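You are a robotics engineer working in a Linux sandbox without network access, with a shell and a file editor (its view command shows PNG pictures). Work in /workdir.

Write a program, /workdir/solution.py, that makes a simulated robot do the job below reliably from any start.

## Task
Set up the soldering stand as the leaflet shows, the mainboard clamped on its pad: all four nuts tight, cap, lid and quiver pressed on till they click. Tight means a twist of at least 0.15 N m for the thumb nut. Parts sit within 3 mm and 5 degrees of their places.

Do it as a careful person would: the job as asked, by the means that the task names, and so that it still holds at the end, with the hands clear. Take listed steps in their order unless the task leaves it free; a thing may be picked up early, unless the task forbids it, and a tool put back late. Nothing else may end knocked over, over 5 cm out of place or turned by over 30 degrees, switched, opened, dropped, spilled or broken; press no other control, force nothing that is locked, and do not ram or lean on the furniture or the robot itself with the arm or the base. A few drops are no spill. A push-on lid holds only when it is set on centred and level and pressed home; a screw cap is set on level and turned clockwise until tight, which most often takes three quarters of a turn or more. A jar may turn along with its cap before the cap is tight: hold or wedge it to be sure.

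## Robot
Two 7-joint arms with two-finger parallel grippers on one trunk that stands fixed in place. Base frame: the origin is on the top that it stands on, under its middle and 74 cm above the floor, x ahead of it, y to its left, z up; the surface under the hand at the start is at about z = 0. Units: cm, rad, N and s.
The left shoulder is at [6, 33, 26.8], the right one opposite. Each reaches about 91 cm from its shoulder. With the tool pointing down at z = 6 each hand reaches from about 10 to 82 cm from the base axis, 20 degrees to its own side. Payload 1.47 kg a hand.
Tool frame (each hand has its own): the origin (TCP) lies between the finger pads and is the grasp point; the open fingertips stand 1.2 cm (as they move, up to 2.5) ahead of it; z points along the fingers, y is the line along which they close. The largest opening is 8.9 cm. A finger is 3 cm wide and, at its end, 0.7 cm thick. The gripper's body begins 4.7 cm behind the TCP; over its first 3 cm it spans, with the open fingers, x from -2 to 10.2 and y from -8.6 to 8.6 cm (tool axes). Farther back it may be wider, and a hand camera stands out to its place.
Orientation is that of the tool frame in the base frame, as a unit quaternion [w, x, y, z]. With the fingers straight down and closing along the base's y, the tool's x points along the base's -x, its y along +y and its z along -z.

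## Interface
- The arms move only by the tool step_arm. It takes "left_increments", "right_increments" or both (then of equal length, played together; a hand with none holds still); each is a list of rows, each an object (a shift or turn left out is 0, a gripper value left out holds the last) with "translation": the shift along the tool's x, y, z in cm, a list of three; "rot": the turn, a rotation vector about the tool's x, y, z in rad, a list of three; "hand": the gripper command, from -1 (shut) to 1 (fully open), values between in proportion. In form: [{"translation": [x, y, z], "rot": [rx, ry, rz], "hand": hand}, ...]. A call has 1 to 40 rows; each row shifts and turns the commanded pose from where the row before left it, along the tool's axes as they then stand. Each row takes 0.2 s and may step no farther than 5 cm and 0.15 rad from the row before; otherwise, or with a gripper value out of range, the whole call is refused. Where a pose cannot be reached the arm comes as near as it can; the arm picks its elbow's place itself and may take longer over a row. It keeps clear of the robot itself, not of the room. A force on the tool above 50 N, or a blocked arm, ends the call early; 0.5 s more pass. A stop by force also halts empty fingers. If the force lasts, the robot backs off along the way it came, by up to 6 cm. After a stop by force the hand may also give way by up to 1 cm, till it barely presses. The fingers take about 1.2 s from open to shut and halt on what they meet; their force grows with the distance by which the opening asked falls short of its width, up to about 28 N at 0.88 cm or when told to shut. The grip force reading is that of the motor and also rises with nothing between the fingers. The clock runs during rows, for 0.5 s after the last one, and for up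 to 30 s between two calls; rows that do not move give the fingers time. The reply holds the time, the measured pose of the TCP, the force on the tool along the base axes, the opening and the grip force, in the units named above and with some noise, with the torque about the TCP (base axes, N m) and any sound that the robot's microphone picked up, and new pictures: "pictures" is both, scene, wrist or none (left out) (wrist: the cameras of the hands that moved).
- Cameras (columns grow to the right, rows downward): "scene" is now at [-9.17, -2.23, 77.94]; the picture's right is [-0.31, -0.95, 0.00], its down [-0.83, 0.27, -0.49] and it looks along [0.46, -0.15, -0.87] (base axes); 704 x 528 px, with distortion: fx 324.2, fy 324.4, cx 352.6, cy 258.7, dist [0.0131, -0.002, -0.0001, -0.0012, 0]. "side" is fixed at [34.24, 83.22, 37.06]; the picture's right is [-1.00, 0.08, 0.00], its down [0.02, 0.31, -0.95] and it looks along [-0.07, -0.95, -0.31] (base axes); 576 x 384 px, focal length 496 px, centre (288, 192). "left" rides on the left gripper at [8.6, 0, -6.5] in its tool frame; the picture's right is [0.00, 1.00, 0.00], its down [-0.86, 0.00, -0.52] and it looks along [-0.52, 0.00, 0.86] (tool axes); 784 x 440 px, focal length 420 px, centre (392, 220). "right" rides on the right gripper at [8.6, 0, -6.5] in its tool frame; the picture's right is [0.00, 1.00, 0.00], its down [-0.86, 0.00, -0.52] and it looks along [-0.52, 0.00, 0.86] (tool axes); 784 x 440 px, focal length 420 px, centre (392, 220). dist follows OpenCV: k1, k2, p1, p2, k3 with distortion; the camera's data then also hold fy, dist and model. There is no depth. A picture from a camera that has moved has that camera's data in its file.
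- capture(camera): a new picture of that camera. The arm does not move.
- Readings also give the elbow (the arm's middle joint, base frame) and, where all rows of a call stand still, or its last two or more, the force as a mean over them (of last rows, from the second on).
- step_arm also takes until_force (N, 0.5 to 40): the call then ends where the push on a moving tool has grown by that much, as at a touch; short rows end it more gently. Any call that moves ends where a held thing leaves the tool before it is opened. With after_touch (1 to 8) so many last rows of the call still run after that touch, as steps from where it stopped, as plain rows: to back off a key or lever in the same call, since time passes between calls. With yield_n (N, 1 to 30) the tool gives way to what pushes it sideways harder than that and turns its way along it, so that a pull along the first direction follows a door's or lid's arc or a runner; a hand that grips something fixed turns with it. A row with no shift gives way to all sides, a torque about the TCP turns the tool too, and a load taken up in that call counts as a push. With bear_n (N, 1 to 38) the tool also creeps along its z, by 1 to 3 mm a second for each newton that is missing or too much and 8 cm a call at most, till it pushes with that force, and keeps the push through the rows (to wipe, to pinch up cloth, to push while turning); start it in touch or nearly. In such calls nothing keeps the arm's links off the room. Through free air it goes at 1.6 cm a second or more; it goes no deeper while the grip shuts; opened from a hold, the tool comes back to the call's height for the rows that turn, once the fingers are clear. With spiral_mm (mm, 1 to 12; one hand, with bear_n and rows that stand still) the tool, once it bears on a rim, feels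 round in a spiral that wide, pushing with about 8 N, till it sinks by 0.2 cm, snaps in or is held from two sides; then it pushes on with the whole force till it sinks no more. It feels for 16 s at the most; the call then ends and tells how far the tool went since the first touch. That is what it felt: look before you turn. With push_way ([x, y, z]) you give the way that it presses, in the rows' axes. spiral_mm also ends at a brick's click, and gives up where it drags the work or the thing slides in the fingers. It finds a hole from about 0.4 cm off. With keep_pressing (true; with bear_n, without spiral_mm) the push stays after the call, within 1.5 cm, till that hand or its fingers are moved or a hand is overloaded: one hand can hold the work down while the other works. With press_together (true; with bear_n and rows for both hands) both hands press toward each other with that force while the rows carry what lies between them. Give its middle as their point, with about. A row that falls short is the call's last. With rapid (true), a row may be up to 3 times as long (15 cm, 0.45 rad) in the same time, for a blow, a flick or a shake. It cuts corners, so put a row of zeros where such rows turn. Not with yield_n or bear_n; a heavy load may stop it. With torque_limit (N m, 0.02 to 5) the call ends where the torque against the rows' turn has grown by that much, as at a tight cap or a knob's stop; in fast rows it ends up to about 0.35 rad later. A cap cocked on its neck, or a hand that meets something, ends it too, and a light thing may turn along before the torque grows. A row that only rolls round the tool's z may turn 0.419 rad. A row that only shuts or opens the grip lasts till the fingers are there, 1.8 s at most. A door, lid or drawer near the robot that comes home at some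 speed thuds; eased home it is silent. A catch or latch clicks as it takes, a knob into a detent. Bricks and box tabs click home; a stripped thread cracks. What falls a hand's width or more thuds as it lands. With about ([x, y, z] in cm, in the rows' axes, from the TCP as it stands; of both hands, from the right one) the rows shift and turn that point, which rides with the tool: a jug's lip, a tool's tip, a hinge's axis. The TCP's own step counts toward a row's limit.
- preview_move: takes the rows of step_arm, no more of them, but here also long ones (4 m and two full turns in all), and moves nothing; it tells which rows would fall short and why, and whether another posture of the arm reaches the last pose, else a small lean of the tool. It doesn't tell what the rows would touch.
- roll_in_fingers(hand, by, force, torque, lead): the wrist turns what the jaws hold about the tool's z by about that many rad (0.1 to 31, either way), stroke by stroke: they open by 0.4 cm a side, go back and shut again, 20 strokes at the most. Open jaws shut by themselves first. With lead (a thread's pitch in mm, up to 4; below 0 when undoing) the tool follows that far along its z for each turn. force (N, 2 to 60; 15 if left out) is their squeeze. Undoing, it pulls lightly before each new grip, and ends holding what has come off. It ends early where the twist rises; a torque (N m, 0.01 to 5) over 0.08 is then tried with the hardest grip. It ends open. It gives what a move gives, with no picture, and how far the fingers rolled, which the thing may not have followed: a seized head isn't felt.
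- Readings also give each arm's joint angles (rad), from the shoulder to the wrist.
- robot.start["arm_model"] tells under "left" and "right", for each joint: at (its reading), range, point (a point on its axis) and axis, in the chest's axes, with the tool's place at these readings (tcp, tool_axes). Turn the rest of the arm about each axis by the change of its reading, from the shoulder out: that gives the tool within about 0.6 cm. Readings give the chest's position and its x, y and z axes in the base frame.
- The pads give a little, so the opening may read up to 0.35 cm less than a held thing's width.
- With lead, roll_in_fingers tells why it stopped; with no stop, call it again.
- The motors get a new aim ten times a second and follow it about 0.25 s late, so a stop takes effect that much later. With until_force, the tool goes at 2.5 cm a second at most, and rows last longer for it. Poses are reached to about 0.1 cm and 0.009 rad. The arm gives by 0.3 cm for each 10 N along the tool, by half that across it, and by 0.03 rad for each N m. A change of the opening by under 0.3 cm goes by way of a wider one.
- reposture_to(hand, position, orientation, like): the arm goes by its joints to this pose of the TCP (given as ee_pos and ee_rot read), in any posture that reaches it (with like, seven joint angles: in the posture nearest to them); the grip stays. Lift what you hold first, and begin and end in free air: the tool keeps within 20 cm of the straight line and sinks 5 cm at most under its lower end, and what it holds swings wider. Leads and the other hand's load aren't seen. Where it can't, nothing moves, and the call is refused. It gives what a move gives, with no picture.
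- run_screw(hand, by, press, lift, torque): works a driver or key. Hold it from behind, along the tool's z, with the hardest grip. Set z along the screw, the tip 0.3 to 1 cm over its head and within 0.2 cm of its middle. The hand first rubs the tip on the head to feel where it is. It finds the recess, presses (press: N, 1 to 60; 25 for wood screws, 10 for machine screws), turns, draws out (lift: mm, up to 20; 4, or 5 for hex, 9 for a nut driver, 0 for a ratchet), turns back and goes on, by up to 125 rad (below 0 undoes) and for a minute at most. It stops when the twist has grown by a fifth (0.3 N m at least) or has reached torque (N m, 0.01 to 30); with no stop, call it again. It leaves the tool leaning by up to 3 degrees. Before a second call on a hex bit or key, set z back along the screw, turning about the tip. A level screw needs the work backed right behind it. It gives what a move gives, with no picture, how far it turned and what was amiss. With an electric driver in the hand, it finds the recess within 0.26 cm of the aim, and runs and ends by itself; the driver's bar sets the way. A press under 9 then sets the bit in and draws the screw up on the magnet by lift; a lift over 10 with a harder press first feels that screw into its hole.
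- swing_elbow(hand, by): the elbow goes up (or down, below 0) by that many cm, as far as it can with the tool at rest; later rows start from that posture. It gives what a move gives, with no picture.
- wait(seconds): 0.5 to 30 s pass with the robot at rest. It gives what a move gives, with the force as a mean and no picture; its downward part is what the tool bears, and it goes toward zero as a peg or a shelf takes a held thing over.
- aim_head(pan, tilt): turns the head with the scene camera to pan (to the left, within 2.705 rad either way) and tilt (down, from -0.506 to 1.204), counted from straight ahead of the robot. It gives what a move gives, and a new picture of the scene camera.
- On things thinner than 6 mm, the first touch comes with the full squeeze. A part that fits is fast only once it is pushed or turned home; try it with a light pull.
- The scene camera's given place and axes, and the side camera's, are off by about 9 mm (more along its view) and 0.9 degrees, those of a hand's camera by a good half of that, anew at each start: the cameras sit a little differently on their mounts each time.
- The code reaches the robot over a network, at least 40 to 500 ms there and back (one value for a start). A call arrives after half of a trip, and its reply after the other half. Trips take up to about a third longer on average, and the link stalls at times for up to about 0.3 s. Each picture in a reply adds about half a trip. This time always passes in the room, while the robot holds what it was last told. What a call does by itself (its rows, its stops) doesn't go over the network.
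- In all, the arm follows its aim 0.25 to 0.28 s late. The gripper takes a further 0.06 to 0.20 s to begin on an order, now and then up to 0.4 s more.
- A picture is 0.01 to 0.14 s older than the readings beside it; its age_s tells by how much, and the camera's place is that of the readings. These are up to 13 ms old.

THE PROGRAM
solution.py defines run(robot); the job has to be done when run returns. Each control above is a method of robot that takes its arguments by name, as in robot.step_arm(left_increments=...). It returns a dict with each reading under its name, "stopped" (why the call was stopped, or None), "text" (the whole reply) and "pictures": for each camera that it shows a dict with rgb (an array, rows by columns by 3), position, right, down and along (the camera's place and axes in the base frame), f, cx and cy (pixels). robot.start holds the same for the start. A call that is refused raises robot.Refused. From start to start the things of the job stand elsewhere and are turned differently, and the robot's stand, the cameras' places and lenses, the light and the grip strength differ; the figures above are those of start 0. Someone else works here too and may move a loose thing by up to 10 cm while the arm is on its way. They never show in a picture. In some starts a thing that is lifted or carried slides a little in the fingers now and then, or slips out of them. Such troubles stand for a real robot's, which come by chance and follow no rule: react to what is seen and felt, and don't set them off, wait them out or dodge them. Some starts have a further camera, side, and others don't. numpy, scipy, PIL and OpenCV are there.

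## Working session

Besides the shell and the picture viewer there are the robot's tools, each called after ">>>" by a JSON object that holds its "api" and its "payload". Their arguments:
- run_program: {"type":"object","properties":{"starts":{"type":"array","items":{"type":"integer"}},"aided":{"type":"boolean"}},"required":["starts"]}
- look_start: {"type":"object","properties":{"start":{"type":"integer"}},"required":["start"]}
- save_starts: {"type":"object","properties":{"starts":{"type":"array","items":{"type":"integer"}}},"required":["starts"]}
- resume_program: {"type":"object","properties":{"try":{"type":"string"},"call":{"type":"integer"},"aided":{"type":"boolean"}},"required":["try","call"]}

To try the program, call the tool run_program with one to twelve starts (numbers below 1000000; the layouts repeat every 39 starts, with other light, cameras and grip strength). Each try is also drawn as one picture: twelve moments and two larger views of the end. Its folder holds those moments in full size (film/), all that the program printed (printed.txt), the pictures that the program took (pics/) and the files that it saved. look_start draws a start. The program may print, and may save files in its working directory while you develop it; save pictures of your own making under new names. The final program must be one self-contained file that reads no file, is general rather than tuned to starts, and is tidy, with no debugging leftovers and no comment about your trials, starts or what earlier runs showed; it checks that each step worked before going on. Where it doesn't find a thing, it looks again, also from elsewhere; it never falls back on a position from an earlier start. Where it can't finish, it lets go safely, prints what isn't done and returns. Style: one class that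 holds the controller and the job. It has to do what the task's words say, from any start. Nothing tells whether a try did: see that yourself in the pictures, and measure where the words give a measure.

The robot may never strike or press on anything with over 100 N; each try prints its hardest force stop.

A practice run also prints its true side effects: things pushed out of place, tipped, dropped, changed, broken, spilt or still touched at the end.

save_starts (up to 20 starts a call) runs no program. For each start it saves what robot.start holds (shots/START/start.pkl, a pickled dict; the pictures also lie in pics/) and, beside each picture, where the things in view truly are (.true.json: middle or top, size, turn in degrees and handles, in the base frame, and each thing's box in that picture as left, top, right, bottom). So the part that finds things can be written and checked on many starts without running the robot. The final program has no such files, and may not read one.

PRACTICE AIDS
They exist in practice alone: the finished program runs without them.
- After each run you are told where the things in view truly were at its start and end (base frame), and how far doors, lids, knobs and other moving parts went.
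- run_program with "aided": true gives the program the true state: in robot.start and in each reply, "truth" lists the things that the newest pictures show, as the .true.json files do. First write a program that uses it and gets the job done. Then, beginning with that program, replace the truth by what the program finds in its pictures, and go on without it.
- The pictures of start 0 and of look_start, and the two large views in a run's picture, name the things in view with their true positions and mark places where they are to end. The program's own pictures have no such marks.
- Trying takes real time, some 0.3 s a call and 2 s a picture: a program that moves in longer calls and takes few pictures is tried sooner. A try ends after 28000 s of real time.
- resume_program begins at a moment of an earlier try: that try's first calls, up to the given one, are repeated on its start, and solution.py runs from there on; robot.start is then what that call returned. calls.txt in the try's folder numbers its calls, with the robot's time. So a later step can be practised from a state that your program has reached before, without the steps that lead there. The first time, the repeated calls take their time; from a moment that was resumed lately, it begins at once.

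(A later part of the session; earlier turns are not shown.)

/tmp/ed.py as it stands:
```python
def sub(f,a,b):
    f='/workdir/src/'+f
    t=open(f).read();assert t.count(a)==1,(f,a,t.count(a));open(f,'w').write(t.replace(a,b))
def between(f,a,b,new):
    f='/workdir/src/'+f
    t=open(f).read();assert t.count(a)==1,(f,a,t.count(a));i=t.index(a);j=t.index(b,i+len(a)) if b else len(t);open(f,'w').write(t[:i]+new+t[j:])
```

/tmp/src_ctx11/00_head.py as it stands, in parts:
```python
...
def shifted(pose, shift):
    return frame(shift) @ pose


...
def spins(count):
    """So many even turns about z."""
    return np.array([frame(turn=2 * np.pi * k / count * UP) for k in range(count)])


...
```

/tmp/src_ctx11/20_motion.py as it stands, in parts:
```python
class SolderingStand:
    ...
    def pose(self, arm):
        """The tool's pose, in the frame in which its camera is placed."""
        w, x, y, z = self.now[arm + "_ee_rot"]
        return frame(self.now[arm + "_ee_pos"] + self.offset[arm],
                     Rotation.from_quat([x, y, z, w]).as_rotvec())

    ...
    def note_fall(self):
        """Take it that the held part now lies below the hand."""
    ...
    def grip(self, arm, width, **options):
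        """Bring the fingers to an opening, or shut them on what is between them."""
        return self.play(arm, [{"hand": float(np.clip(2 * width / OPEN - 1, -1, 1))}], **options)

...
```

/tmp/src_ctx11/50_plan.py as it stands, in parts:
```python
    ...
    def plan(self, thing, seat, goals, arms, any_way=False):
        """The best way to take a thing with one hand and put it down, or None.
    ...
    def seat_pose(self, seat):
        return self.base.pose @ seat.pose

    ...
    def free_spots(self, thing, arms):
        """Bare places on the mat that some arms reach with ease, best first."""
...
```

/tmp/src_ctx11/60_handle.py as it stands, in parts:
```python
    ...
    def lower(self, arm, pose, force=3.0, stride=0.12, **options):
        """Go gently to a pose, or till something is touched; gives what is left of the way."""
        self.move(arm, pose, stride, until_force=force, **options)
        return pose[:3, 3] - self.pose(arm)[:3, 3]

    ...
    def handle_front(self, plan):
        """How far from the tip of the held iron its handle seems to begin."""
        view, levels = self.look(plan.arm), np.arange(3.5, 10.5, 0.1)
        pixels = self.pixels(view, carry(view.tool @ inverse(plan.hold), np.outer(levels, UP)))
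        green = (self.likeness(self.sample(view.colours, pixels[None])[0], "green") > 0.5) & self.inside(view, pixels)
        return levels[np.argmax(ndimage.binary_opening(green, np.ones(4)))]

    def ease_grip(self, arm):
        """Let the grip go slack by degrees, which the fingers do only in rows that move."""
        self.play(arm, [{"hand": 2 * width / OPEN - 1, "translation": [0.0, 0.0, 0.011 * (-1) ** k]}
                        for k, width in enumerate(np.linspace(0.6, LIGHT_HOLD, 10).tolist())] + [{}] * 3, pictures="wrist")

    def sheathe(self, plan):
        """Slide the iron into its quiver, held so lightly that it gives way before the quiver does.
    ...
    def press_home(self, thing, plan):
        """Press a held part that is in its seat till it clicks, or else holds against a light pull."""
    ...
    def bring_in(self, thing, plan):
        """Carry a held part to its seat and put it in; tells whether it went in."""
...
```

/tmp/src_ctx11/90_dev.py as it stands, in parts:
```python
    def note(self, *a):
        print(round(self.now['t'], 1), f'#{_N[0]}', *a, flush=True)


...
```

```bash
cd /workdir; cat src/60_handle.py | sed -n 1,330p
```

```text
    # ------------------------------------------------------- taking and putting

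    def follow(self, thing, view):
        """Refit a resting thing's place and turn on one picture; tells whether it shows there."""
        kind = thing.kind
        weights = np.array([0, 0, 1e3 if kind is BASE else 1e5, 1e7, 1e7, 0])
        nudges = (0.45 if kind is BASE else 0.3) * np.array([(1, 0, 0, 0), (-1, 0, 0, 0), (0, 1, 0, 0), (0, -1, 0, 0)])
        pose, met = self.refit(kind, view, self.others(thing), (thing.pose, np.eye(4), weights), nudges)
        self.note("follow", kind.name, (pose - thing.pose)[:3, 3].round(2), round(yaw_of(pose @ inverse(thing.pose)), 3), round(met, 2))
        still = np.abs(pose - thing.pose)[:3, 3].max() < 0.12 and abs(yaw_of(pose @ inverse(thing.pose))) < 0.01
        if met < (0.42 if kind is not BASE else 0.3 if still else 0.45):
            return False
        self.relocate(thing, pose)
        return True

    def follow_hold(self, thing, plan, view, fresh=False):
        """Refit how a part sits between the fingers.

        Freshly gripped it is still at the height where it lay; later on it may have slid, mostly along the fingers.
        """
        kind, expected = thing.kind, view.tool @ inverse(plan.hold)

        def search(weights, nudges, enough):
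            return self.refit(kind, view, NOTHING, (expected, view.tool, np.array(weights)), nudges, enough)

        if fresh:
            nudges = [(0, y, 0, turn) for y in (0, 0.2, -0.2) for turn in (0, 0.06, -0.06) if kind.fold]
            pose, met = search([1e2, 2e3, 1e5, 1e5, 2e4, 1e3], nudges + [(0.3, 0, 0, 0), (-0.3, 0, 0, 0)], 0.68)
            plan.met = met
        else:
            pose, met = search([1e4, 2e3, 1e2, 1e5, 1e4, 1e3], [(0, 0, z, 0) for z in (0.3, 0.6, 0.9)], plan.met - 0.08)
            if met < plan.met - 0.12:
                wide = search([30, 2e3, 30, 1e5, 3e2, 1e3], list(product((0, 0.4, -0.4), [0], (0, 0.4, 0.8), [0])), plan.met)
                pose, met = wide if wide[1] > met + 0.1 else (pose, met)
        self.note("hold", kind.name, carry(inverse(view.tool) @ pose, kind.middle).round(2), 'change', (carry(inverse(view.tool) @ pose, kind.middle) - carry(inverse(plan.hold), kind.middle)).round(2), turn_of(inverse(view.tool) @ pose @ inverse(expected) @ view.tool).round(3), round(met, 2))
        if met > 0.35:
            plan.hold = inverse(pose) @ view.tool
        thing.pose = view.tool @ inverse(plan.hold)
        self.load[plan.arm] = carry(inverse(plan.hold), kind.hull[::3])
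        return met > 0.35

    def lower(self, arm, pose, force=3.0, stride=0.12, **options):
        """Go gently to a pose, or till something is touched; gives what is left of the way."""
        self.move(arm, pose, stride, until_force=force, **options)
        return pose[:3, 3] - self.pose(arm)[:3, 3]

    def push(self, arm, shift, force, stride=0.12):
        """Go gently by a shift from where the tool is, or till the hand meets a force."""
        self.aim = {}
        self.lower(arm, shifted(self.pose(arm), shift), force, stride)

    def unload(self, arm):
        self.load[arm], self.held = np.zeros((0, 3)), None

    def let_go(self, arm, width, way=UP):
        self.grip(arm, width)
        self.unload(arm)
        self.move(arm, shifted(self.pose(arm), way * HOVER), 1.0, pictures="wrist")

    def hover_over(self, thing, plan):
        """Bring the hand over a part, ready to take it as planned; tells whether it got there."""
        pick = plan.start @ plan.hold
        plan.way = unit(UP - pick[:3, 1] * pick[2, 1])
        self.grip(plan.arm, plan.opening)
        return self.travel(plan.arm, shifted(pick, plan.way * HOVER), pick, pictures="wrist")

    def seize(self, thing, plan):
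        """Grip a part from above it; tells whether it is between the fingers."""
        arm, thing.pose, pick = plan.arm, plan.start, plan.start @ plan.hold
        if not self.follow(thing, self.look(arm)):
            return False
        if not self.close_on(thing, plan):
            self.shunned.append((arm, pick))
            self.let_go(arm, plan.opening, plan.way)
            return False
        view = self.look(arm)
        hand = inverse(view.tool) @ thing.pose
        gripped = UP * carry(plan.hold, UP * fingertip(plan.width))[2]
        plan.hold = inverse(shifted(hand, (0, -carry(hand, gripped)[1], 0)))
        self.follow_hold(thing, plan, view, fresh=True)
        self.held, self.grasp, plan.pick = thing, plan, self.pose(arm)
        return True

    def lift(self, plan):
        """Lift a gripped part, or let it be if it resists; tells whether it came."""
        arm = plan.arm
        self.lower(arm, shifted(plan.pick, plan.way * HOVER), 9.0, 0.45)
        if self.now["stopped"] and self.held and (self.pose(arm) - plan.pick)[2, 3] < HOVER - 1:
            self.lower(arm, plan.pick)
            self.let_go(arm, plan.opening, plan.way)
        return bool(self.held)

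    def close_on(self, thing, plan):
        """Lower the open fingers round a part and shut them; tells whether it is between them."""
        arm, way, pick = plan.arm, plan.way, thing.pose @ plan.hold
        self.lower(arm, shifted(pick, way * 1.4), 4.0, 0.5)
        if self.now["stopped"]:
            return False
        short = -self.lower(arm, pick) @ way
        if short > 0.06 and not self.now["stopped"]:
            self.push(arm, -way * short, 3.0)
        if (self.pose(arm) - pick)[:3, 3] @ way > 0.35:
            return False
        self.grip(arm, 0.0, pictures="wrist")
        # Fingers that bear on something as they shut have ridden up on the part.
        give = 0.15 if self.now[arm + "_wrist_force"][2] > 3.0 else 0.5
        return plan.width - give < self.width(arm) < plan.width + 0.4

    def set_down(self, thing, plan, put):
        """Carry a held part to a pose of the tool at which it stands on the bench, and leave it there."""
        arm = plan.arm
        if self.travel(arm, shifted(put, UP * 1.5), put) and self.held:
            self.lower(arm, shifted(put, UP * -0.4), 2.0)
            self.leave(thing, plan)

    def leave(self, thing, plan):
        if self.held:
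            thing.pose = self.pose(plan.arm) @ inverse(plan.hold)
        self.let_go(plan.arm, plan.width + 0.8)

    def free_hand(self, thing, plan):
        """Put down a part that is still held: where it came from, on the bare mat, or else right below."""
        if not self.held:
            return
        arm, lowest = plan.arm, carry(plan.pick @ inverse(plan.hold), thing.kind.hull)[:, 2].min()
        lowered = shifted(plan.pick, -np.r_[plan.pick[:2, 3], lowest])
        for put in [plan.pick] + [shifted(turn @ lowered, spot) for spot in self.free_spots(thing, [arm]) for turn in spins(4)]:
            if self.held:
                self.set_down(thing, plan, put)
        if self.held:
            self.push(arm, -UP * self.pose(arm)[2, 3], 3.0, 0.4)
            self.leave(thing, plan)

    # ------------------------------------------------------ seating and fastening

    def line_up(self, thing, plan):
        """Bring a held part over its seat and sight both; tells whether it is ready to go in."""
        arm, seat = plan.arm, plan.seat
        for _ in range(3):
            put = plan.end @ plan.hold
            there = self.travel(arm, shifted(put, self.lead_in(seat)), put, pictures="wrist")
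            view = there and self.look(arm)
            if not self.held:
                return False
            if there:
                end = inverse(self.base.pose) @ plan.end
                if not self.follow_hold(thing, plan, view):
                    return False
                if not self.follow(self.base, view) and not self.base_checked:
                    self.base.seen = False
                    return False
                plan.end = self.base.pose @ end
                if np.isfinite(self.put_costs(thing, seat, (plan.end @ plan.hold)[None], plan.width, -0.15)[0]):
                    return True
            plan.end = self.best_end(thing, seat, arm, plan.width, plan.hold, -0.15)[1]
            if plan.end is None:
                return False
        return False

    def insert(self, plan):
        """Feel a part that is lined up into its seat, as far as it goes freely; tells whether it went in."""
        arm, seat, put, way = plan.arm, plan.seat, plan.end @ plan.hold, plan.end[:3, 2]
        slack = seat.drop + {None: 0.13, "click": 0.35, "screw": seat.entry + 0.2}[seat.fix]

        def short():
            self.note("   short", (self.pose(arm) - put)[:3, 3].round(2), self.now[arm + "_wrist_force"], str(self.now["stopped"])[26:70], self.now.get("heard") or "")
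            return (self.pose(arm) - put)[:3, 3] @ way

        self.lower(arm, shifted(put, way * (seat.entry + 0.5)), 4.0, 0.3)
        if not self.now["stopped"]:
            self.lower(arm, shifted(put, way * -0.3), stride=0.12 if seat.entry < 3 else 0.2)
        left = short()
        for feel in (False, True, False):
            if not self.held or left > seat.entry + 0.4:
                return False
            if feel and (left > slack or seat.fix == "screw"):
                self.play(arm, [{}] * 3, bear_n=8.0, spiral_mm=3.5, push_way=(-way @ self.pose(arm)[:3, :3]).tolist())
                left = short()
            elif left > slack:
                self.push(arm, -way * (left + 0.5), 7.0)
                left = short()
        return bool(self.held) and (seat.entry - 0.45 if seat.fix == "screw" else -0.6) < left <= slack

    def handle_front(self, plan):
        """How far from the tip of the held iron its handle seems to begin."""
        view, levels = self.look(plan.arm), np.arange(3.5, 10.5, 0.1)
        pixels = self.pixels(view, carry(view.tool @ inverse(plan.hold), np.outer(levels, UP)))
        green = (self.likeness(self.sample(view.colours, pixels[None])[0], "green") > 0.5) & self.inside(view, pixels)
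        return levels[np.argmax(ndimage.binary_opening(green, np.ones(4)))]

    def ease_grip(self, arm):
        """Let the grip go slack by degrees, which the fingers do only in rows that move."""
        self.play(arm, [{"hand": 2 * width / OPEN - 1, "translation": [0.0, 0.0, 0.011 * (-1) ** k]}
                        for k, width in enumerate(np.linspace(0.6, LIGHT_HOLD, 10).tolist())] + [{}] * 3, pictures="wrist")

    def sheathe(self, plan):
        """Slide the iron into its quiver, held so lightly that it gives way before the quiver does.

        A tip that meets the rim shows by the handle sliding back in the fingers; it is then tried to either side.
        """
        arm, seat, way = plan.arm, plan.seat, plan.end[:3, 2]
        side = unit(np.cross(way, (plan.end @ plan.hold)[:3, 1]))

        def go(height, aside, **options):
            put = shifted(plan.end @ plan.hold, way * height + side * aside)
            left = -self.lower(arm, put, 3.0, 0.2, **options) @ way
            if self.held and self.now[arm + "_gripper_force"] < 1.0:
                self.note_fall()
            self.note("   sheathe", height, aside, ((self.pose(arm) - put)[:3, 3] @ self.seat_pose(seat)[:3, :3]).round(2), self.now[arm + "_gripper_force"], str(self.now["stopped"])[:20], self.now.get("heard") or "")
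            return bool(self.held) and not self.popped and left < 0.45

        if not go(seat.entry + 0.5, 0.0):
            return False
        self.ease_grip(arm)
        for aside in (0.0, 0.45, -0.45):
            if aside and not go(seat.entry + 0.5, aside, pictures="wrist"):
                break
            front = self.handle_front(plan)
            entered = go(seat.entry - 1.0, aside, pictures="wrist")
            slid = self.handle_front(plan) - front
            self.note("   slid", round(front, 1), round(slid, 1))
            if entered and slid < 0.4:
                if all(go(height, aside / 2) for height in (3.0, 1.7, 0.3)):
                    return True
                break
            if self.popped or not self.held:
                break
            plan.hold = shifted(plan.hold, -UP * np.clip(slid, 0.0, 1.2))
        if self.held:
            go(seat.entry + 1.0, 0.0)
        if self.held:
            self.grip(arm, 0.0)
        return False

    def press_home(self, thing, plan):
        """Press a held part that is in its seat till it clicks, or else holds against a light pull."""
        arm, way = plan.arm, plan.end[:3, 2]
        for _ in range(2):
            for force in (12.0, 17.0, 22.0):
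                if self.held and not thing.fast:
                    self.push(arm, -way * (0.5 + force / 25), force, 0.08)
                    self.note("   pressed", force, (self.pose(plan.arm) - plan.end @ plan.hold)[:3, 3].round(2), self.now[plan.arm + "_wrist_force"], str(self.now["stopped"])[26:70], self.now.get("heard"))
            if thing.fast or not self.held:
                break
            self.move(arm, shifted(plan.end @ plan.hold, way * 0.45), 0.05)
            popped = "pop" in (self.now.get("heard") or "")
            thing.fast = not popped and self.play(arm, [{}] * 4)[arm + "_wrist_force"] @ way < -2.0
            self.note("   pulled", self.now[plan.arm + "_wrist_force"], popped)
            self.move(arm, plan.end @ plan.hold, 0.1)
        return thing.fast

    def roll(self, thing, plan, by, **options):
        """Turn a nut in the fingers; gives how far, and why that stopped.

        Rolling swings the elbow round, for which there is no room near the shoulder:
        there the arm makes one short stroke and goes back to the posture it began in.
        """
        arm, way = plan.arm, float(np.sign(by))
        start = self.tool_at(arm, plan.posture)
        near = self.span(arm, start) < ROLL_SPAN
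        self.order("roll_in_fingers", hand=arm, by=way * SHORT_STROKE if near else by, lead=way * NUT_PITCH, **options)
        stroke, stopped = abs(self.now.get("fingers rolled", 0.0)), self.now["stopped"] or ""
        thing.rolled += way * stroke
        self.note("   rolled", stroke, (self.pose(arm) - plan.end @ plan.hold)[:3, 3].round(2), stopped[:20], self.now.get("heard") or "", self.joints(arm).round(2), self.now.get("strokes"))
        if near and self.held:
            sunk = (thing.rolled - plan.rolled) * NUT_PITCH / (20 * np.pi)
            joints = self.solve(arm, shifted(start, -UP * sunk), plan.posture)
            self.swing(arm, plan.posture if joints is None else joints)
            self.note("     back", (self.pose(arm) - plan.end @ plan.hold)[:3, 3].round(2), self.now["stopped"], self.now[arm + "_wrist_force"])
        return stroke, stopped

    def screw_down(self, thing, plan):
        """Run a held nut down its stud and tighten it; one that jams early is run off again."""
        plan.posture, plan.rolled, stops = self.joints(plan.arm), thing.rolled, 0
        while stops < 2 and thing.rolled - plan.rolled < 2 * NUT_RUN:
            stroke, stopped = self.roll(thing, plan, 31.0, force=15.0, torque=NUT_TORQUE)
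            tight = "twist" in stopped
            if not tight and (stopped or stroke < 0.5):
                return False
            stops = stops + 1 if tight and (stroke < 0.6 or thing.rolled > 0.85 * NUT_RUN) else int(tight)
        jammed = stops > 0 and thing.rolled < 0.6 * NUT_RUN
        while jammed and thing.rolled > 0 and self.roll(thing, plan, -12.0, force=25.0)[0] > 0.5:
            thing.rolled = max(0.0, thing.rolled)
        return stops > 0 and not jammed

    def sits(self, thing, seat, view):
        """Whether a part shows at its seat: in one picture or, failing that, in two more."""
        expected = thing.pose
        # From above, a long thing shows too little of its tilt.
        for _ in range(0 if thing.kind in (BAR, IRON) else 2):
            off = inverse(expected) @ thing.pose if self.follow(thing, view) else None
            if off is not None and np.linalg.norm(off[:3, 3]) < 0.2 + thing.kind.play and np.linalg.norm(turn_of(off)) < 0.06:
                return True
            thing.pose = expected
            end = inverse(self.base.pose) @ expected
            if not self.follow(self.base, view):
                break
            thing.pose = expected = self.base.pose @ end
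        return self.examine(thing, self.views_on(self.middle(thing), thing))

    def examine(self, thing, views):
        """Whether some views show a part within the job's tolerance of where it is believed to be."""
        kind, end = thing.kind, IRON_REST if thing.kind is IRON else inverse(self.base.pose) @ thing.pose
        level = self.base.pose, np.eye(4), np.array([0, 0, 0, 1e6, 1e6, 0])
        pose, met = self.fit(BASE, self.base.pose, views, self.others(self.base), (0.5, 0.3, 0.15, 0.1), level)
        self.base.seen = met > 0.5
        if self.base.seen:
            self.relocate(self.base, pose)
        expected = self.base.pose @ end
        loose = expected, np.eye(4), np.array([10, 10, 10, 2e3, 2e3, 10])
        reaches = (0.4 + kind.play, 0.25 + kind.play / 2, 0.15, 0.1, 0.07)
        thing.pose, met = self.fit(kind, expected, views, self.others(thing), reaches, loose)
        off = np.linalg.norm(carry(thing.pose, kind.middle) - carry(expected, kind.middle))
        turned = np.linalg.norm(turn_of(inverse(expected) @ thing.pose))
        self.note("examine", kind.name, (carry(thing.pose, kind.middle) - carry(expected, kind.middle)).round(2), round(np.degrees(turned), 1), round(met, 2))
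        return met > 0.42 and off < 0.3 + kind.play and turned < 0.1 + kind.play / 10

    def bring_in(self, thing, plan):
        """Carry a held part to its seat and put it in; tells whether it went in."""
        for _ in range(3):
            if not self.line_up(thing, plan):
                return False
            if self.sheathe(plan) if thing.kind is IRON else self.insert(plan):
                return True
            if not self.held or self.popped:
                return False
            self.lower(plan.arm, shifted(plan.end @ plan.hold, self.lead_in(plan.seat)), 9.0, 0.4)
            self.shunned.append((plan.arm, plan.end @ plan.hold))
            other = self.best_end(thing, plan.seat, plan.arm, plan.width, plan.hold, -0.15)[1]
```

```bash
cd /workdir; sed -n 330,460p src/60_handle.py; cat src/90_dev.py; grep -n "IRON\|QUIVER" src/*.py | cut -c1-200
```

```text
            other = self.best_end(thing, plan.seat, plan.arm, plan.width, plan.hold, -0.15)[1]
            plan.end = plan.end if other is None else other
        return False

    def finish(self, thing, plan):
        """Fasten a held part that is in its seat, and let go; tells whether it sits."""
        arm, seat = plan.arm, plan.seat
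        thing.fast = self.press_home(thing, plan) if seat.fix == "click" else self.screw_down(thing, plan) if seat.fix else False
        if thing.kind is IRON:
            self.skyline = 19.5
        self.let_go(arm, plan.width + 0.8, -self.pose(arm)[:3, 2] if thing.kind is IRON else UP)
        thing.pose = plan.end
        return self.sits(thing, seat, self.look(arm)) and (thing.fast or not seat.fix)

    def off_seat(self, thing, seat):
        """How far a part's middle is beside and above its seat, and by what angle it is turned from it."""
        offs = inverse(self.seat_pose(seat)) @ thing.pose @ thing.kind.same
        turns = [np.linalg.norm(turn_of(off)) if thing.kind.fold else tilt_of(off) for off in offs]
        shift = carry(offs[np.argmin(turns)], thing.kind.middle) - thing.kind.middle
        return np.linalg.norm(shift[:2]), shift[2], min(turns)

    # ------------------------------------------------------------------ the job

    def prepare(self):
        """Get to know the room, the cameras and where everything lies; tells whether the base was found."""
        for arm in ARMS:
            self.park(arm)
        self.measure_room()
        for aside in SWEEPS:
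            views = self.sweep(aside)
            self.map_mat(views)
            self.things = self.find(BASE, views, NOTHING, 1)
            if self.things:
                self.base = self.things[0]
                self.base.seen = True
                for arm in ARMS:
                    if arm not in self.calibrated:
                        self.calibrate(arm)
            if len(self.calibrated) == 2 or (self.things and self.calibrated and aside == SWEEPS[-1]):
                self.take_stock(views)
                return True
        return False

    def fill(self, seat):
        """Bring a part into a seat, by way of the bare mat if it lies awkwardly; tells whether that worked."""
        self.base_checked, self.popped = False, None
        # Past the iron the hand's camera sees little of the base, so the base is looked at beforehand.
        self.base.seen &= seat.kind is not IRON
        for _ in range(8):
            if not self.base.seen:
                self.base_checked = self.find_base()
            thing = self.seek(seat) if self.base.seen else None
            if thing is None:
                return False
            if self.attempt(thing, seat):
                turn = yaw_of(inverse(self.seat_pose(seat)) @ thing.pose)
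                thing.pose, thing.seat = self.seat_pose(seat) @ frame(turn=UP * turn), seat
                return True
            if self.popped:
                break
        return False

    def set_out(self, thing, seat, entered):
        """Bring a hand over a part by the best plan that the arm turns out to manage; gives the plan, or None."""
        for _ in range(4):
            plan = self.plan_direct(thing, seat)
            if not entered and (plan is None or (plan.cost > 4.5 and not thing.shifted and seat.kind is not IRON)):
                plan, thing.shifted = self.plan_detour(thing, seat) or plan, True
            self.note("plan", seat.kind.name, *(() if plan is None else (plan.arm, 'direct' if plan.seat else 'detour', round(plan.cost, 2), inverse(plan.hold)[:3, 3].round(2), 'lean', round(np.degrees(np.pi - tilt_of(plan.hold))), 'slants', [round(np.degrees(np.pi - tilt_of(p @ plan.hold))) for p in (plan.start, plan.end)], 'to', plan.end[:3, 3].round(1), round(np.degrees(tilt_of(plan.end))), 'entered' * bool(entered))))
            if plan is None:
                self.check_neighbours(thing)
            if plan is None or self.hover_over(thing, plan):
                return plan
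        return None

    def attempt(self, thing, seat):
        """Take the next step with a part that has just been found; tells whether it now sits in its seat."""
        beside, above, turned = self.off_seat(thing, seat)
        play = thing.kind.play
        if np.hypot(beside, above) < 0.27 + play and turned < 0.08 + play / 10 and (thing.fast or not seat.fix):
            return True
        entered = seat.fix and beside < 0.3 and above < seat.entry + 0.1 and turned < 0.12
        thing.misses += 1
        plan = self.set_out(thing, seat, entered)
        if plan is None or not self.seize(thing, plan):
            return False
        thing.fast = False
        if entered:
            plan.end = self.seat_pose(seat) @ frame(turn=UP * yaw_of(inverse(self.seat_pose(seat)) @ thing.pose))
            return self.finish(thing, plan)
        if self.lift(plan):
            if plan.seat is None:
                thing.misses -= 1
                self.set_down(thing, plan, plan.end @ plan.hold)
            elif self.bring_in(thing, plan):
                return self.finish(thing, plan)
        self.free_hand(thing, plan)
        return False

    def inspect(self):
        """Look over the stand; a part that does not show in its seat counts as loose again."""
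        views = self.views_on(self.middle(self.base), self.base, 27.0)
        for thing in [thing for thing in self.things if thing.seat and thing.kind not in (PAD, SPACER)]:
            pose = inverse(self.base.pose) @ thing.pose
            if not self.examine(thing, views):
                thing.pose = self.base.pose @ pose
                if not self.examine(thing, self.views_on(self.middle(thing), thing)):
                    thing.seat = None

    def empty_seats(self):
        return [seat for seat in SEATS if not any(thing.seat is seat for thing in self.things)]

    def assemble(self):
        """Fill the empty seats in the leaflet's order, going back to any part that pops off; tells whether all are full."""
        for _ in range(len(SEATS) + 8):
            empty = self.empty_seats()
            if not empty or not (self.fill(empty[0]) or self.popped):
                break
        return not self.empty_seats()

    def work(self):
        """Do the whole job and tell what is left undone."""
        if self.prepare() and self.assemble():
            self.inspect()
            self.assemble()
        for arm in ARMS:
            self.park(arm)
        undone = [seat.kind.name for seat in self.empty_seats()]
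        print("Not done: " + ", ".join(undone) if undone else "The stand is set up.")

    def note(self, *a):
        print(round(self.now['t'], 1), f'#{_N[0]}', *a, flush=True)


import json as _json, sys as _sys, pickle as _pickle, base64 as _b64, zlib as _zlib
_LOG = []
_N = [0]
_TEXTS = []
_look = SolderingStand.look
def _dev_look(self, arm):
    view = _look(self, arm)
    _LOG.append(dict(arm=arm, width=self.width(arm), position=list(map(float, self.now['pictures'][arm]['position'])), t=self.now['t'], call=_N[0],
                     tag=getattr(self, 'tag', ''), caller=_sys._getframe(1).f_code.co_name))
    _json.dump(_LOG, open('looks.json', 'w'))
    return view
SolderingStand.look = _dev_look
_order = SolderingStand.order
def _stack():
    import traceback
    return [f.name for f in traceback.extract_stack()][::-1]
def _dev_order(self, control, **k):
    r = _order(self, control, **k)
    refused = str(r['stopped']).startswith('refused')
    _N[0] += not refused
    arm = k.get('hand') or ('left' if 'left_increments' in k else 'right')
    rows = k.get(arm + '_increments', [])
    who = '<'.join(n for n in _stack() if n not in ('play', 'move', '_dev_order', '_stack', '<genexpr>', '<listcomp>', '_dev_look'))[:28]
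    opts = {a: b for a, b in k.items() if a not in ('left_increments', 'right_increments', 'position', 'orientation', 'like', 'hand', 'push_way', 'pictures')}
    extra = [l for l in r['text'].split('\n') if not l.startswith(('t:', 'left_', 'right_', 'chest', 'head pan', 'stopped in', 'left joints', 'right joints'))]
    if refused: extra = []
    if control == 'reposture_to':
        q = self.joints(arm)
        if refused or np.abs(q - k['like']).max() > .1:
            extra.append(f"q{q.round(2).tolist()} LIKE{np.round(k['like'], 2).tolist()} pos{np.round(k['position'], 1).tolist()} other{self.joints(self.other(arm)).round(2).tolist()}")
            self.note('POSTURE', r['stopped'], *extra)
    elif r['stopped'] and 'as much as was asked' not in r['stopped'] and 'sank' not in r['stopped'] and 'twist' not in r['stopped'] or 'reach' in r['text'] or r.get('heard') not in (None, 'snap'):
        self.note('ODD', control, who, r['stopped'], *extra)
    with open('log.txt', 'a') as f:
        f.write(f"#{_N[0]} t{r['t']:.1f} {control} {arm[0]} n{len(rows)} {who} {opts} -> {np.round(self.pose(arm)[:3, 3], 2).tolist()} F{r[arm + '_wrist_force']} w{r[arm + '_width']} g{r[arm + '_gripper_force']} q{self.joints(arm).round(2).tolist()} | {str(r['stopped']).split('; the commanded')[0].replace('stopped in ', '').replace('the force on the tool changed by as much as was asked', 'TOUCH')} | {' / '.join(extra)[:600]}\n")
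    if r['t'] > getattr(self, 'cap', 1e9): raise TimeoutError
    return r
SolderingStand.order = _dev_order
_KEEP = ('mat', 'mount', 'tint', 'trays', 'racks', 'offset', 'calibrated', 'skyline', 'shunned', 'level', 'fallen', 'standoffs')
def _dump(s, name):
    _pickle.dump(dict({k: getattr(s, k) for k in _KEEP}, room=s.room.__dict__, call=_N[0],
                      things=[dict(t.__dict__, kind=t.kind.name, seat=None if t.seat is None else [x is t.seat for x in SEATS].index(True)) for t in s.things]), open(name, 'wb'))
def _restore(s, st):
    for k in _KEEP: setattr(s, k, st.get(k, getattr(s, k)))
    s.room = SimpleNamespace(**st['room']); _N[0] = st['call']
    s.things = [SimpleNamespace(**dict({'misses': 0, 'shifted': False, 'seen': t['seat'] is not None or t['kind'] == 'base', 'fast': False, 'rolled': 0.}, **t) | dict(kind={k.name: k for k in KINDS}[t['kind']], seat=None if t['seat'] is None else SEATS[t['seat']])) for t in st['things']]
    s.base = s.things[0]
np.set_printoptions(suppress=True, linewidth=200)
def _which(robot, starts):
    return min(starts, key=lambda n: np.abs(np.subtract(starts[n], robot.start['left_ee_pos'] + robot.start['right_ee_pos'])).sum())
src/10_parts.py:172:WIPER_WELL, QUIVER_WELL = (7.0, -4.0), (12.2, 3.0)
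src/10_parts.py:173:QUIVER_TUBE = frame((0, 0.59, 1.65), (np.radians(25), 0, 0))
src/10_parts.py:222:    wall(WIPER_WELL, 0.48, (2.46, 1.865), 0.165), wall(QUIVER_WELL, 0.57, (1.7, 1.7), 0.235),
src/10_parts.py:272:QUIVER = kind("quiver", [
src/10_parts.py:273:    solid(0, 0, 0, 1.74, (1.375, 1.375), paint="black"), solid(0, 0, -0.4, 5.6, 0.95, 0.57, skip="Bb", pose=QUIVER_TUBE)],
src/10_parts.py:277:IRON = kind("iron", [
src/10_parts.py:283:KINDS = [BASE, TRAYS[0], PAD, REEL, WIPER, IRON, TIN, POT, BOARD, BAR, LID, CAP, NUT, SPACER, QUIVER]
src/10_parts.py:293:QUIVER_SEAT = frame((*QUIVER_WELL, BASE_TOP))
src/10_parts.py:306:    Seat(QUIVER, QUIVER_SEAT, 0.6, fix="click"),
src/10_parts.py:307:    Seat(IRON, QUIVER_SEAT @ QUIVER_TUBE @ frame((0, 0.05, 0.25)), 5.35, 0.9),
src/10_parts.py:310:IRON_REST = SEATS[-1].pose @ frame(UP * 2.6, (0.055, 0, 0)) @ frame(UP * -2.7)
src/20_motion.py:236:        quivers = [thing for thing in self.things if thing.kind is QUIVER]
src/30_vision.py:285:        if kind is QUIVER:
src/30_vision.py:286:            poses += [pose @ QUIVER_TUBE @ frame(turn=UP * turn) @ inverse(QUIVER_TUBE) for turn in (-0.6, -0.3, 0.3, 0.6)]
src/50_plan.py:156:        choices = [sideways] if kind is IRON or tilt_of(thing.pose) > 2.3 else [upright]
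src/60_handle.py:291:        for _ in range(0 if thing.kind in (BAR, IRON) else 2):
src/60_handle.py:304:        kind, end = thing.kind, IRON_REST if thing.kind is IRON else inverse(self.base.pose) @ thing.pose
src/60_handle.py:324:            if self.sheathe(plan) if thing.kind is IRON else self.insert(plan):
src/60_handle.py:338:        if thing.kind is IRON:
src/60_handle.py:340:        self.let_go(arm, plan.width + 0.8, -self.pose(arm)[:3, 2] if thing.kind is IRON else UP)
src/60_handle.py:377:        self.base.seen &= seat.kind is not IRON
src/60_handle.py:396:            if not entered and (plan is None or (plan.cost > 4.5 and not thing.shifted and seat.kind is not IRON)):
```

```bash
cd /workdir; cat tools/sh.sh; W=170 tools/sh.sh 023 160 167 165 168 | head -120
```

```text
#!/bin/bash
# sh.sh RUN starts... : compact story of the iron
r=$1; shift
for n in "$@"; do echo -n "== $n: "; sed -n '/===== 19/,$p' /workdir/runs/${r}_start$n/printed.txt | grep "INJECT\|sheathe\|slid\|FELL\|examine iron\|=====\|RESULT\|plan \|pull\|FAILED" | grep -v ODD | sed 's/^[0-9.]* #[0-9]* *//;s/sheathe \([0-9.]\{3\}\)[0-9]* /h\1 /;s/\[[^]]*\] //;s/ None//;s/stopped in row.*(/stop/;s/plan \([a-z]*\) \([a-z]\)[a-z]* \([a-z]*\).*lean \([0-9]*\).*/PLAN \1 \2 \3 \4/;s/ *$//' | tr '\n' '|' | cut -c1-${W:-640}; echo; done
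== 160: ===== 19 iron|PLAN iron r direct 50|INJECT 1|h5.8 0.0 28.1|h4.3 0.0 5.8 stopri|slid 4.5 0.0|h5.8 0.45 6.8|h4.3 0.45 6.2|slid 4.5 0.0|h3.0 0.225 5.6|h1.7 0.225 6.7|h0.3 0.

== 167: ===== 19 iron|PLAN iron l direct 75|INJECT 1|h5.8 0.0 25.1|h4.3 0.0 3.1 stople|slid 6.4 0.0|h5.8 0.45 2.7|h4.3 0.45 3.5|slid 6.4 0.1|h3.0 0.225 3.3|h1.7 0.225 2.5|h0.3 0.

== 165: ===== 19 iron|PLAN iron r direct 75|INJECT 3|h5.8 0.0 28.0|h4.3 0.0 4.6|slid 4.9 -1.4|h3.0 0.0 4.1|h1.7 0.0 4.3|h0.3 0.0 4.5 pop|h6.3 0.0 3.0|FAILED 19 iron popped|===== 

== 168: ===== 19 iron|PLAN iron r direct 75|INJECT 2|h5.8 0.0 28.6|h4.3 0.0 6.4 stopri|slid 3.5 0.0|h5.8 0.45 6.4|h4.3 0.45 6.3|slid 3.5 0.0|h3.0 0.225 6.0|h1.7 0.225 6.4|h0.3 0.
```

```bash
cd /workdir; cat > /tmp/e1.py <<'EOF'
from ed import *
F='60_handle.py'
between(F,"    def handle_front(self, plan):","    def ease_grip(self, arm):","")
between(F,"    def sheathe(self, plan):","    def press_home(self, thing, plan):",'''    def sheathe(self, plan):
        """Slide the iron into its quiver, held so lightly that it gives way before the quiver does."""
        arm, entry, way = plan.arm, plan.seat.entry, plan.end[:3, 2]

        def go(height):
            put = shifted(plan.end @ plan.hold, way * height)
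            left = -self.lower(arm, put, 3.0, 0.2) @ way
            if self.held and self.now[arm + "_gripper_force"] < 1.0:
                self.note_fall()
            self.note("   sheathe", height, ((self.pose(arm) - put)[:3, 3] @ self.seat_pose(plan.seat)[:3, :3]).round(2), self.now[arm + "_gripper_force"], str(self.now["stopped"])[:20], self.now.get("heard") or "")
            return bool(self.held) and not self.popped and left < 0.45

        if not go(entry + 0.5):
            return False
        self.ease_grip(arm)
        if all(go(height) for height in (entry - 1.0, 3.0, 1.7, 0.3)):
            return True
        if self.held:
            go(entry + 1.0)
        if self.held:
            self.grip(arm, 0.0)
        return False

''')
EOF
cat tools/ed.py; cd tools; python3 /tmp/e1.py; cd ..; grep -n "def ease_grip" -B4 -A8 src/60_handle.py; sed -n '/===== 19/,$p' runs/023_start167/printed.txt | cut -c1-170 | sed -n 14,60p
```

```text
def sub(f,a,b):
    f='/workdir/src/'+f
    t=open(f).read();assert t.count(a)==1,(f,a,t.count(a));open(f,'w').write(t.replace(a,b))
def between(f,a,b,new):
    f='/workdir/src/'+f
    t=open(f).read();assert t.count(a)==1,(f,a,t.count(a));i=t.index(a);j=t.index(b,i+len(a)) if b else len(t);open(f,'w').write(t[:i]+new+t[j:])
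181-                self.push(arm, -way * (left + 0.5), 7.0)
182-                left = short()
183-        return bool(self.held) and (seat.entry - 0.45 if seat.fix == "screw" else -0.6) < left <= slack
184-
185:    def ease_grip(self, arm):
186-        """Let the grip go slack by degrees, which the fingers do only in rows that move."""
187-        self.play(arm, [{"hand": 2 * width / OPEN - 1, "translation": [0.0, 0.0, 0.011 * (-1) ** k]}
188-                        for k, width in enumerate(np.linspace(0.6, LIGHT_HOLD, 10).tolist())] + [{}] * 3, pictures="wrist")
189-
190-    def sheathe(self, plan):
191-        """Slide the iron into its quiver, held so lightly that it gives way before the quiver does."""
192-        arm, entry, way = plan.arm, plan.seat.entry, plan.end[:3, 2]
193-
215.3 #99    sheathe 4.35 0.0 [ 0.1  -0.16  0.97] 3.1 stopped in row 6 (le 
215.3 #99    slid 6.4 0.0
216.7 #100    sheathe 5.85 0.45 [-0.05 -0.05 -0.07] 2.7 None 
219.0 #101    sheathe 4.35 0.45 [0.   0.06 0.04] 3.5 None 
219.0 #101    slid 6.4 0.1
221.0 #102    sheathe 3.0 0.225 [-0.03 -0.07 -0.03] 3.3 None 
223.0 #103    sheathe 1.7 0.225 [-0.04 -0.05  0.02] 2.5 None 
225.4 #104    sheathe 0.3 0.225 [ 0.02 -0.08  0.18] 3.3 stopped in row 8 (le 
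243.7 #112 examine iron [-0.01 -0.03  0.23] 2.0 0.26
255.3 #116 locate iron [38.39 -3.46  1.92] 91 0.43
255.3 #116     iron [34.4 -3.8  2. ] 91 0.61
255.3 #116     iron [32.5 -3.8  2. ] 90 0.55
269.5 #121 locate iron [33.81 -3.55  2.6 ] 96 0.73
269.5 #121 plan iron left direct 4.73 [-11.01   0.     4.87] lean 75 slants [21, 50] to [36.  -3.8  2.9] 25 
276.3 #125 follow iron [-0.01 -0.05  0.  ] -0.002 0.83
282.7 #128 hold iron [-0.46 -0.01  2.06] change [ 0.   -0.01 -0.  ] [-0.002 -0.002 -0.008] 0.78
285.6 #129 ODD step_arm lower<lift<attempt<fill<_fil None heard: pop
292.1 #133 hold iron [-0.47 -0.01  2.09] change [-0.    0.01  0.03] [ 0.     0.004 -0.   ] 0.76
292.1 #133 follow base [0.08 0.18 0.03] -0.002 0.8
293.7 #134    sheathe 5.85 0.0 [-0.06 -0.17  0.04] 24.9 None 
321.8 #148 locate iron [34.01 -3.35  2.65] 95 0.69
321.8 #148 plan iron left direct 3.29 [-11.01   0.     4.57] lean 75 slants [20, 50] to [36.1 -3.7  2.9] 25 
328.5 #152 follow iron [-0.04 -0.07  0.  ] -0.001 0.76
335.7 #156 hold iron [-0.36 -0.02  1.71] change [ 0.13 -0.02  0.  ] [-0.002 -0.014 -0.007] 0.72
338.3 #157 ODD step_arm lower<lift<attempt<fill<_fil None heard: pop
344.8 #161 hold iron [-0.37 -0.03  1.68] change [-0.   -0.   -0.03] [-0.002  0.001 -0.007] 0.65
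344.8 #161 follow base [ 0.02 -0.16  0.01] -0.003 0.84
346.7 #162    sheathe 5.85 0.0 [-0.03 -0.08  0.04] 24.8 None 
356.4 #168 ODD step_arm grip<let_go<leave<set_down<f None heard: pop
358.0 #169 FAILED 19 iron popped
358.0 #169 ===== 18 quiver
366.4 #172 POSTURE None q[0.7, -0.02, 0.18, 2.0, 0.0, 1.16, 1.87] LIKE[0.87, -0.02, -0.0, 2.0, 0.0, 1.16, 1.88] pos[36.1, -2.9, 25.0] other[-0.03, -0.5, 0.01, 1.65, 0.0, 
374.2 #175 POSTURE None q[0.69, -0.02, 0.22, 2.0, 0.0, 1.16, -1.86] LIKE[0.92, -0.02, -0.0, 2.0, 0.0, 1.16, -1.86] pos[34.4, -4.3, 25.0] other[-0.03, -0.5, 0.01, 1.65, 0.
375.5 #176 locate quiver [35.54 -3.9   1.12] 1 0.83
375.5 #176 plan quiver left direct 0.16 [ 0.   -0.    4.72] lean 0 slants [1, 0] to [35.6 -3.8  1. ] 0 entered
383.6 #179 POSTURE None q[0.62, -0.01, 0.27, 1.99, 0.01, 1.15, 0.94] LIKE[0.89, -0.01, -0.0, 1.99, 0.01, 1.16, 0.94] pos[35.5, -3.8, 25.0] other[-0.03, -0.5, 0.02, 1.65, 
385.2 #180 follow quiver [ 0.05  0.04 -0.  ] -0.014 0.76
391.4 #183 hold quiver [-0.1  -0.01  3.88] change [-0.08 -0.   -0.  ] [ 0.    -0.    -0.011] 0.48
393.6 #184    pressed 12.0 [-0.05  0.04  0.09] [-0.3, 0.3, -0.1] d): the force on the tool changed by as much None
396.3 #185    pressed 17.0 [-0.05  0.04  0.09] [0.5, 1.1, -0.1] nd): the force on the tool changed by as muc None
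400.9 #186    pressed 22.0 [ 0.08  0.05 -0.48] [2.7, -0.5, 0.0] nd): the force on the tool changed by as muc None
405.2 #187 ODD step_arm press_home<finish<attempt<fi None heard: pop
405.2 #187    pulled [-0.3, -0.3, -1.5] True
410.4 #189    pressed 12.0 [ 0.06  0.03 -0.45] [2.3, -0.7, 0.5] nd): the force on the tool changed by as muc snap
413.1 #191 follow quiver [-0.09  0.01  0.  ] -0.028 0.79
413.1 #191 ===== 19 iron
423.7 #196 RESULT TIME CAP at 19 iron
```

```bash
cd /workdir; cat > /tmp/e1.py <<'EOF'
from ed import *
F='60_handle.py'
sub(F,'''        for put in [plan.pick] + [shifted(turn @ lowered, spot) for spot in self.free_spots(thing, [arm]) for turn in spins(4)]:
''','''        spots = [shifted(turn @ lowered, spot) for spot in self.free_spots(thing, [arm]) for turn in spins(4)]
        for put in spots + [plan.pick] if self.popped else [plan.pick] + spots:
''')
sub(F,"elif self.bring_in(thing, plan):","elif not self.popped and self.bring_in(thing, plan):")
EOF
cd tools; python3 /tmp/e1.py; cd ..; ./mk.sh ex8.py "" "TCAP=2900"; cat tools/t_plan.py | head -40; ls tools/stock_*.pkl | tr '\n' ' '; cd tools; time timeout 500 python3 t_plan.py 23 35 2>&1 | cut -c1-150 | tail -50
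```

```text
from vis import *
import pickle
def stock(n):
    s,V=survey(n);s.note=lambda *a:None;s.level=0.
    f=f'/workdir/tools/stock_{n}.pkl'
    if not os.path.exists(f):
        s.mat=np.zeros(FLOOR.shape[:2],bool);room=s.room;s.map_mat(V);s.things=s.find(BASE,V,NOTHING,1);s.base=s.things[0];s.base.pose=laid_flat(s.base.pose,0);s.take_stock(V)
        solution._dump(s,f)
    solution._restore(s,load(f));s.calibrated=set(ARMS)
    for t in s.things[1:]:
        lo=carry(t.pose,t.kind.hull)[:,2].min();lev=t.kind.lies if len(t.kind.rack) else s.level_under(s.middle(t))
        if tilt_of(t.pose)<.2 or t.kind.reversible and tilt_of(t.pose)>2.9: t.pose=laid_flat(t.pose,lev-t.kind.hull[:,2].min())
        else: t.pose=s.settled(t.kind,shifted(t.pose,UP*(lev-lo)))
    return s
def show(p):
    return 'NONE' if p is None else f"{p.arm[0]} c{p.cost:.1f} sl{[round(np.degrees(np.pi-tilt_of(q@p.hold))) for q in (p.start,p.end)]}"+('' if p.seat else f" DETOUR off{inverse(p.hold)[:3,3].round(1)} to{p.end[:2,3].round()} tilt{np.degrees(tilt_of(p.end)):.0f}")
if __name__=='__main__':
  for n in map(int,sys.argv[1:]):
    s=stock(n);out=[];T=time.time()
    for seat in SEATS:
        c=[t for t in s.things if t.kind is seat.kind and t.seat is None]
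        if not c: out.append(f'{seat.kind.name}: MISSING');continue
        t=max(c,key=lambda t:t.score)
        for _ in range(3):
            t0=time.time();p=s.plan_direct(t,seat) or s.plan_detour(t,seat);dt=time.time()-t0
            if p is None or not p.seat or p.cost>1.5 or dt>5: out.append(f"{seat.kind.name}@{s.middle(t)[:2].round()} t{np.degrees(tilt_of(t.pose)):.0f} {show(p)} {dt:.0f}s")
            if p is None or p.seat: break
            t.pose=laid_flat(p.end,0) if tilt_of(p.end)<1 else p.end
        t.pose,t.seat=(p.end if p else s.seat_pose(seat)),seat
    print(n,s.base.pose[:2,3].round(),round(np.degrees(yaw_of(s.base.pose))),f'{time.time()-T:.0f}s','\n   '+'\n   '.join(out),flush=True)
tools/stock_13.pkl tools/stock_15.pkl tools/stock_20.pkl tools/stock_21.pkl tools/stock_25.pkl tools/stock_27.pkl tools/stock_28.pkl tools/stock_30.pkl tools/stock_32.pkl tools/stock_7.pkl tools/stock_8.pkl Traceback (most recent call last):
  File "/workdir/tools/t_plan.py", line 19, in <module>
    s=stock(n);out=[];T=time.time()
  File "/workdir/tools/t_plan.py", line 4, in stock
    s,V=survey(n);s.note=lambda *a:None;s.level=0.
        ~~~~~~^^^
  File "/workdir/tools/vis.py", line 22, in survey
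    s=stand(n);sv=load(sorted(glob.glob(f'/workdir/runs/*_start{n}/survey.pkl'))[-1]);s.room=SimpleNamespace(**sv['room'])
                       ~~~~~~~~~~~~~~~~~~~~~~~~~~~~~~~~~~~~~~~~~~~~~~~~~~~~~~~~~^^^^
IndexError: list index out of range
real	0m0.363s
user	0m0.507s
sys	0m0.047s
```

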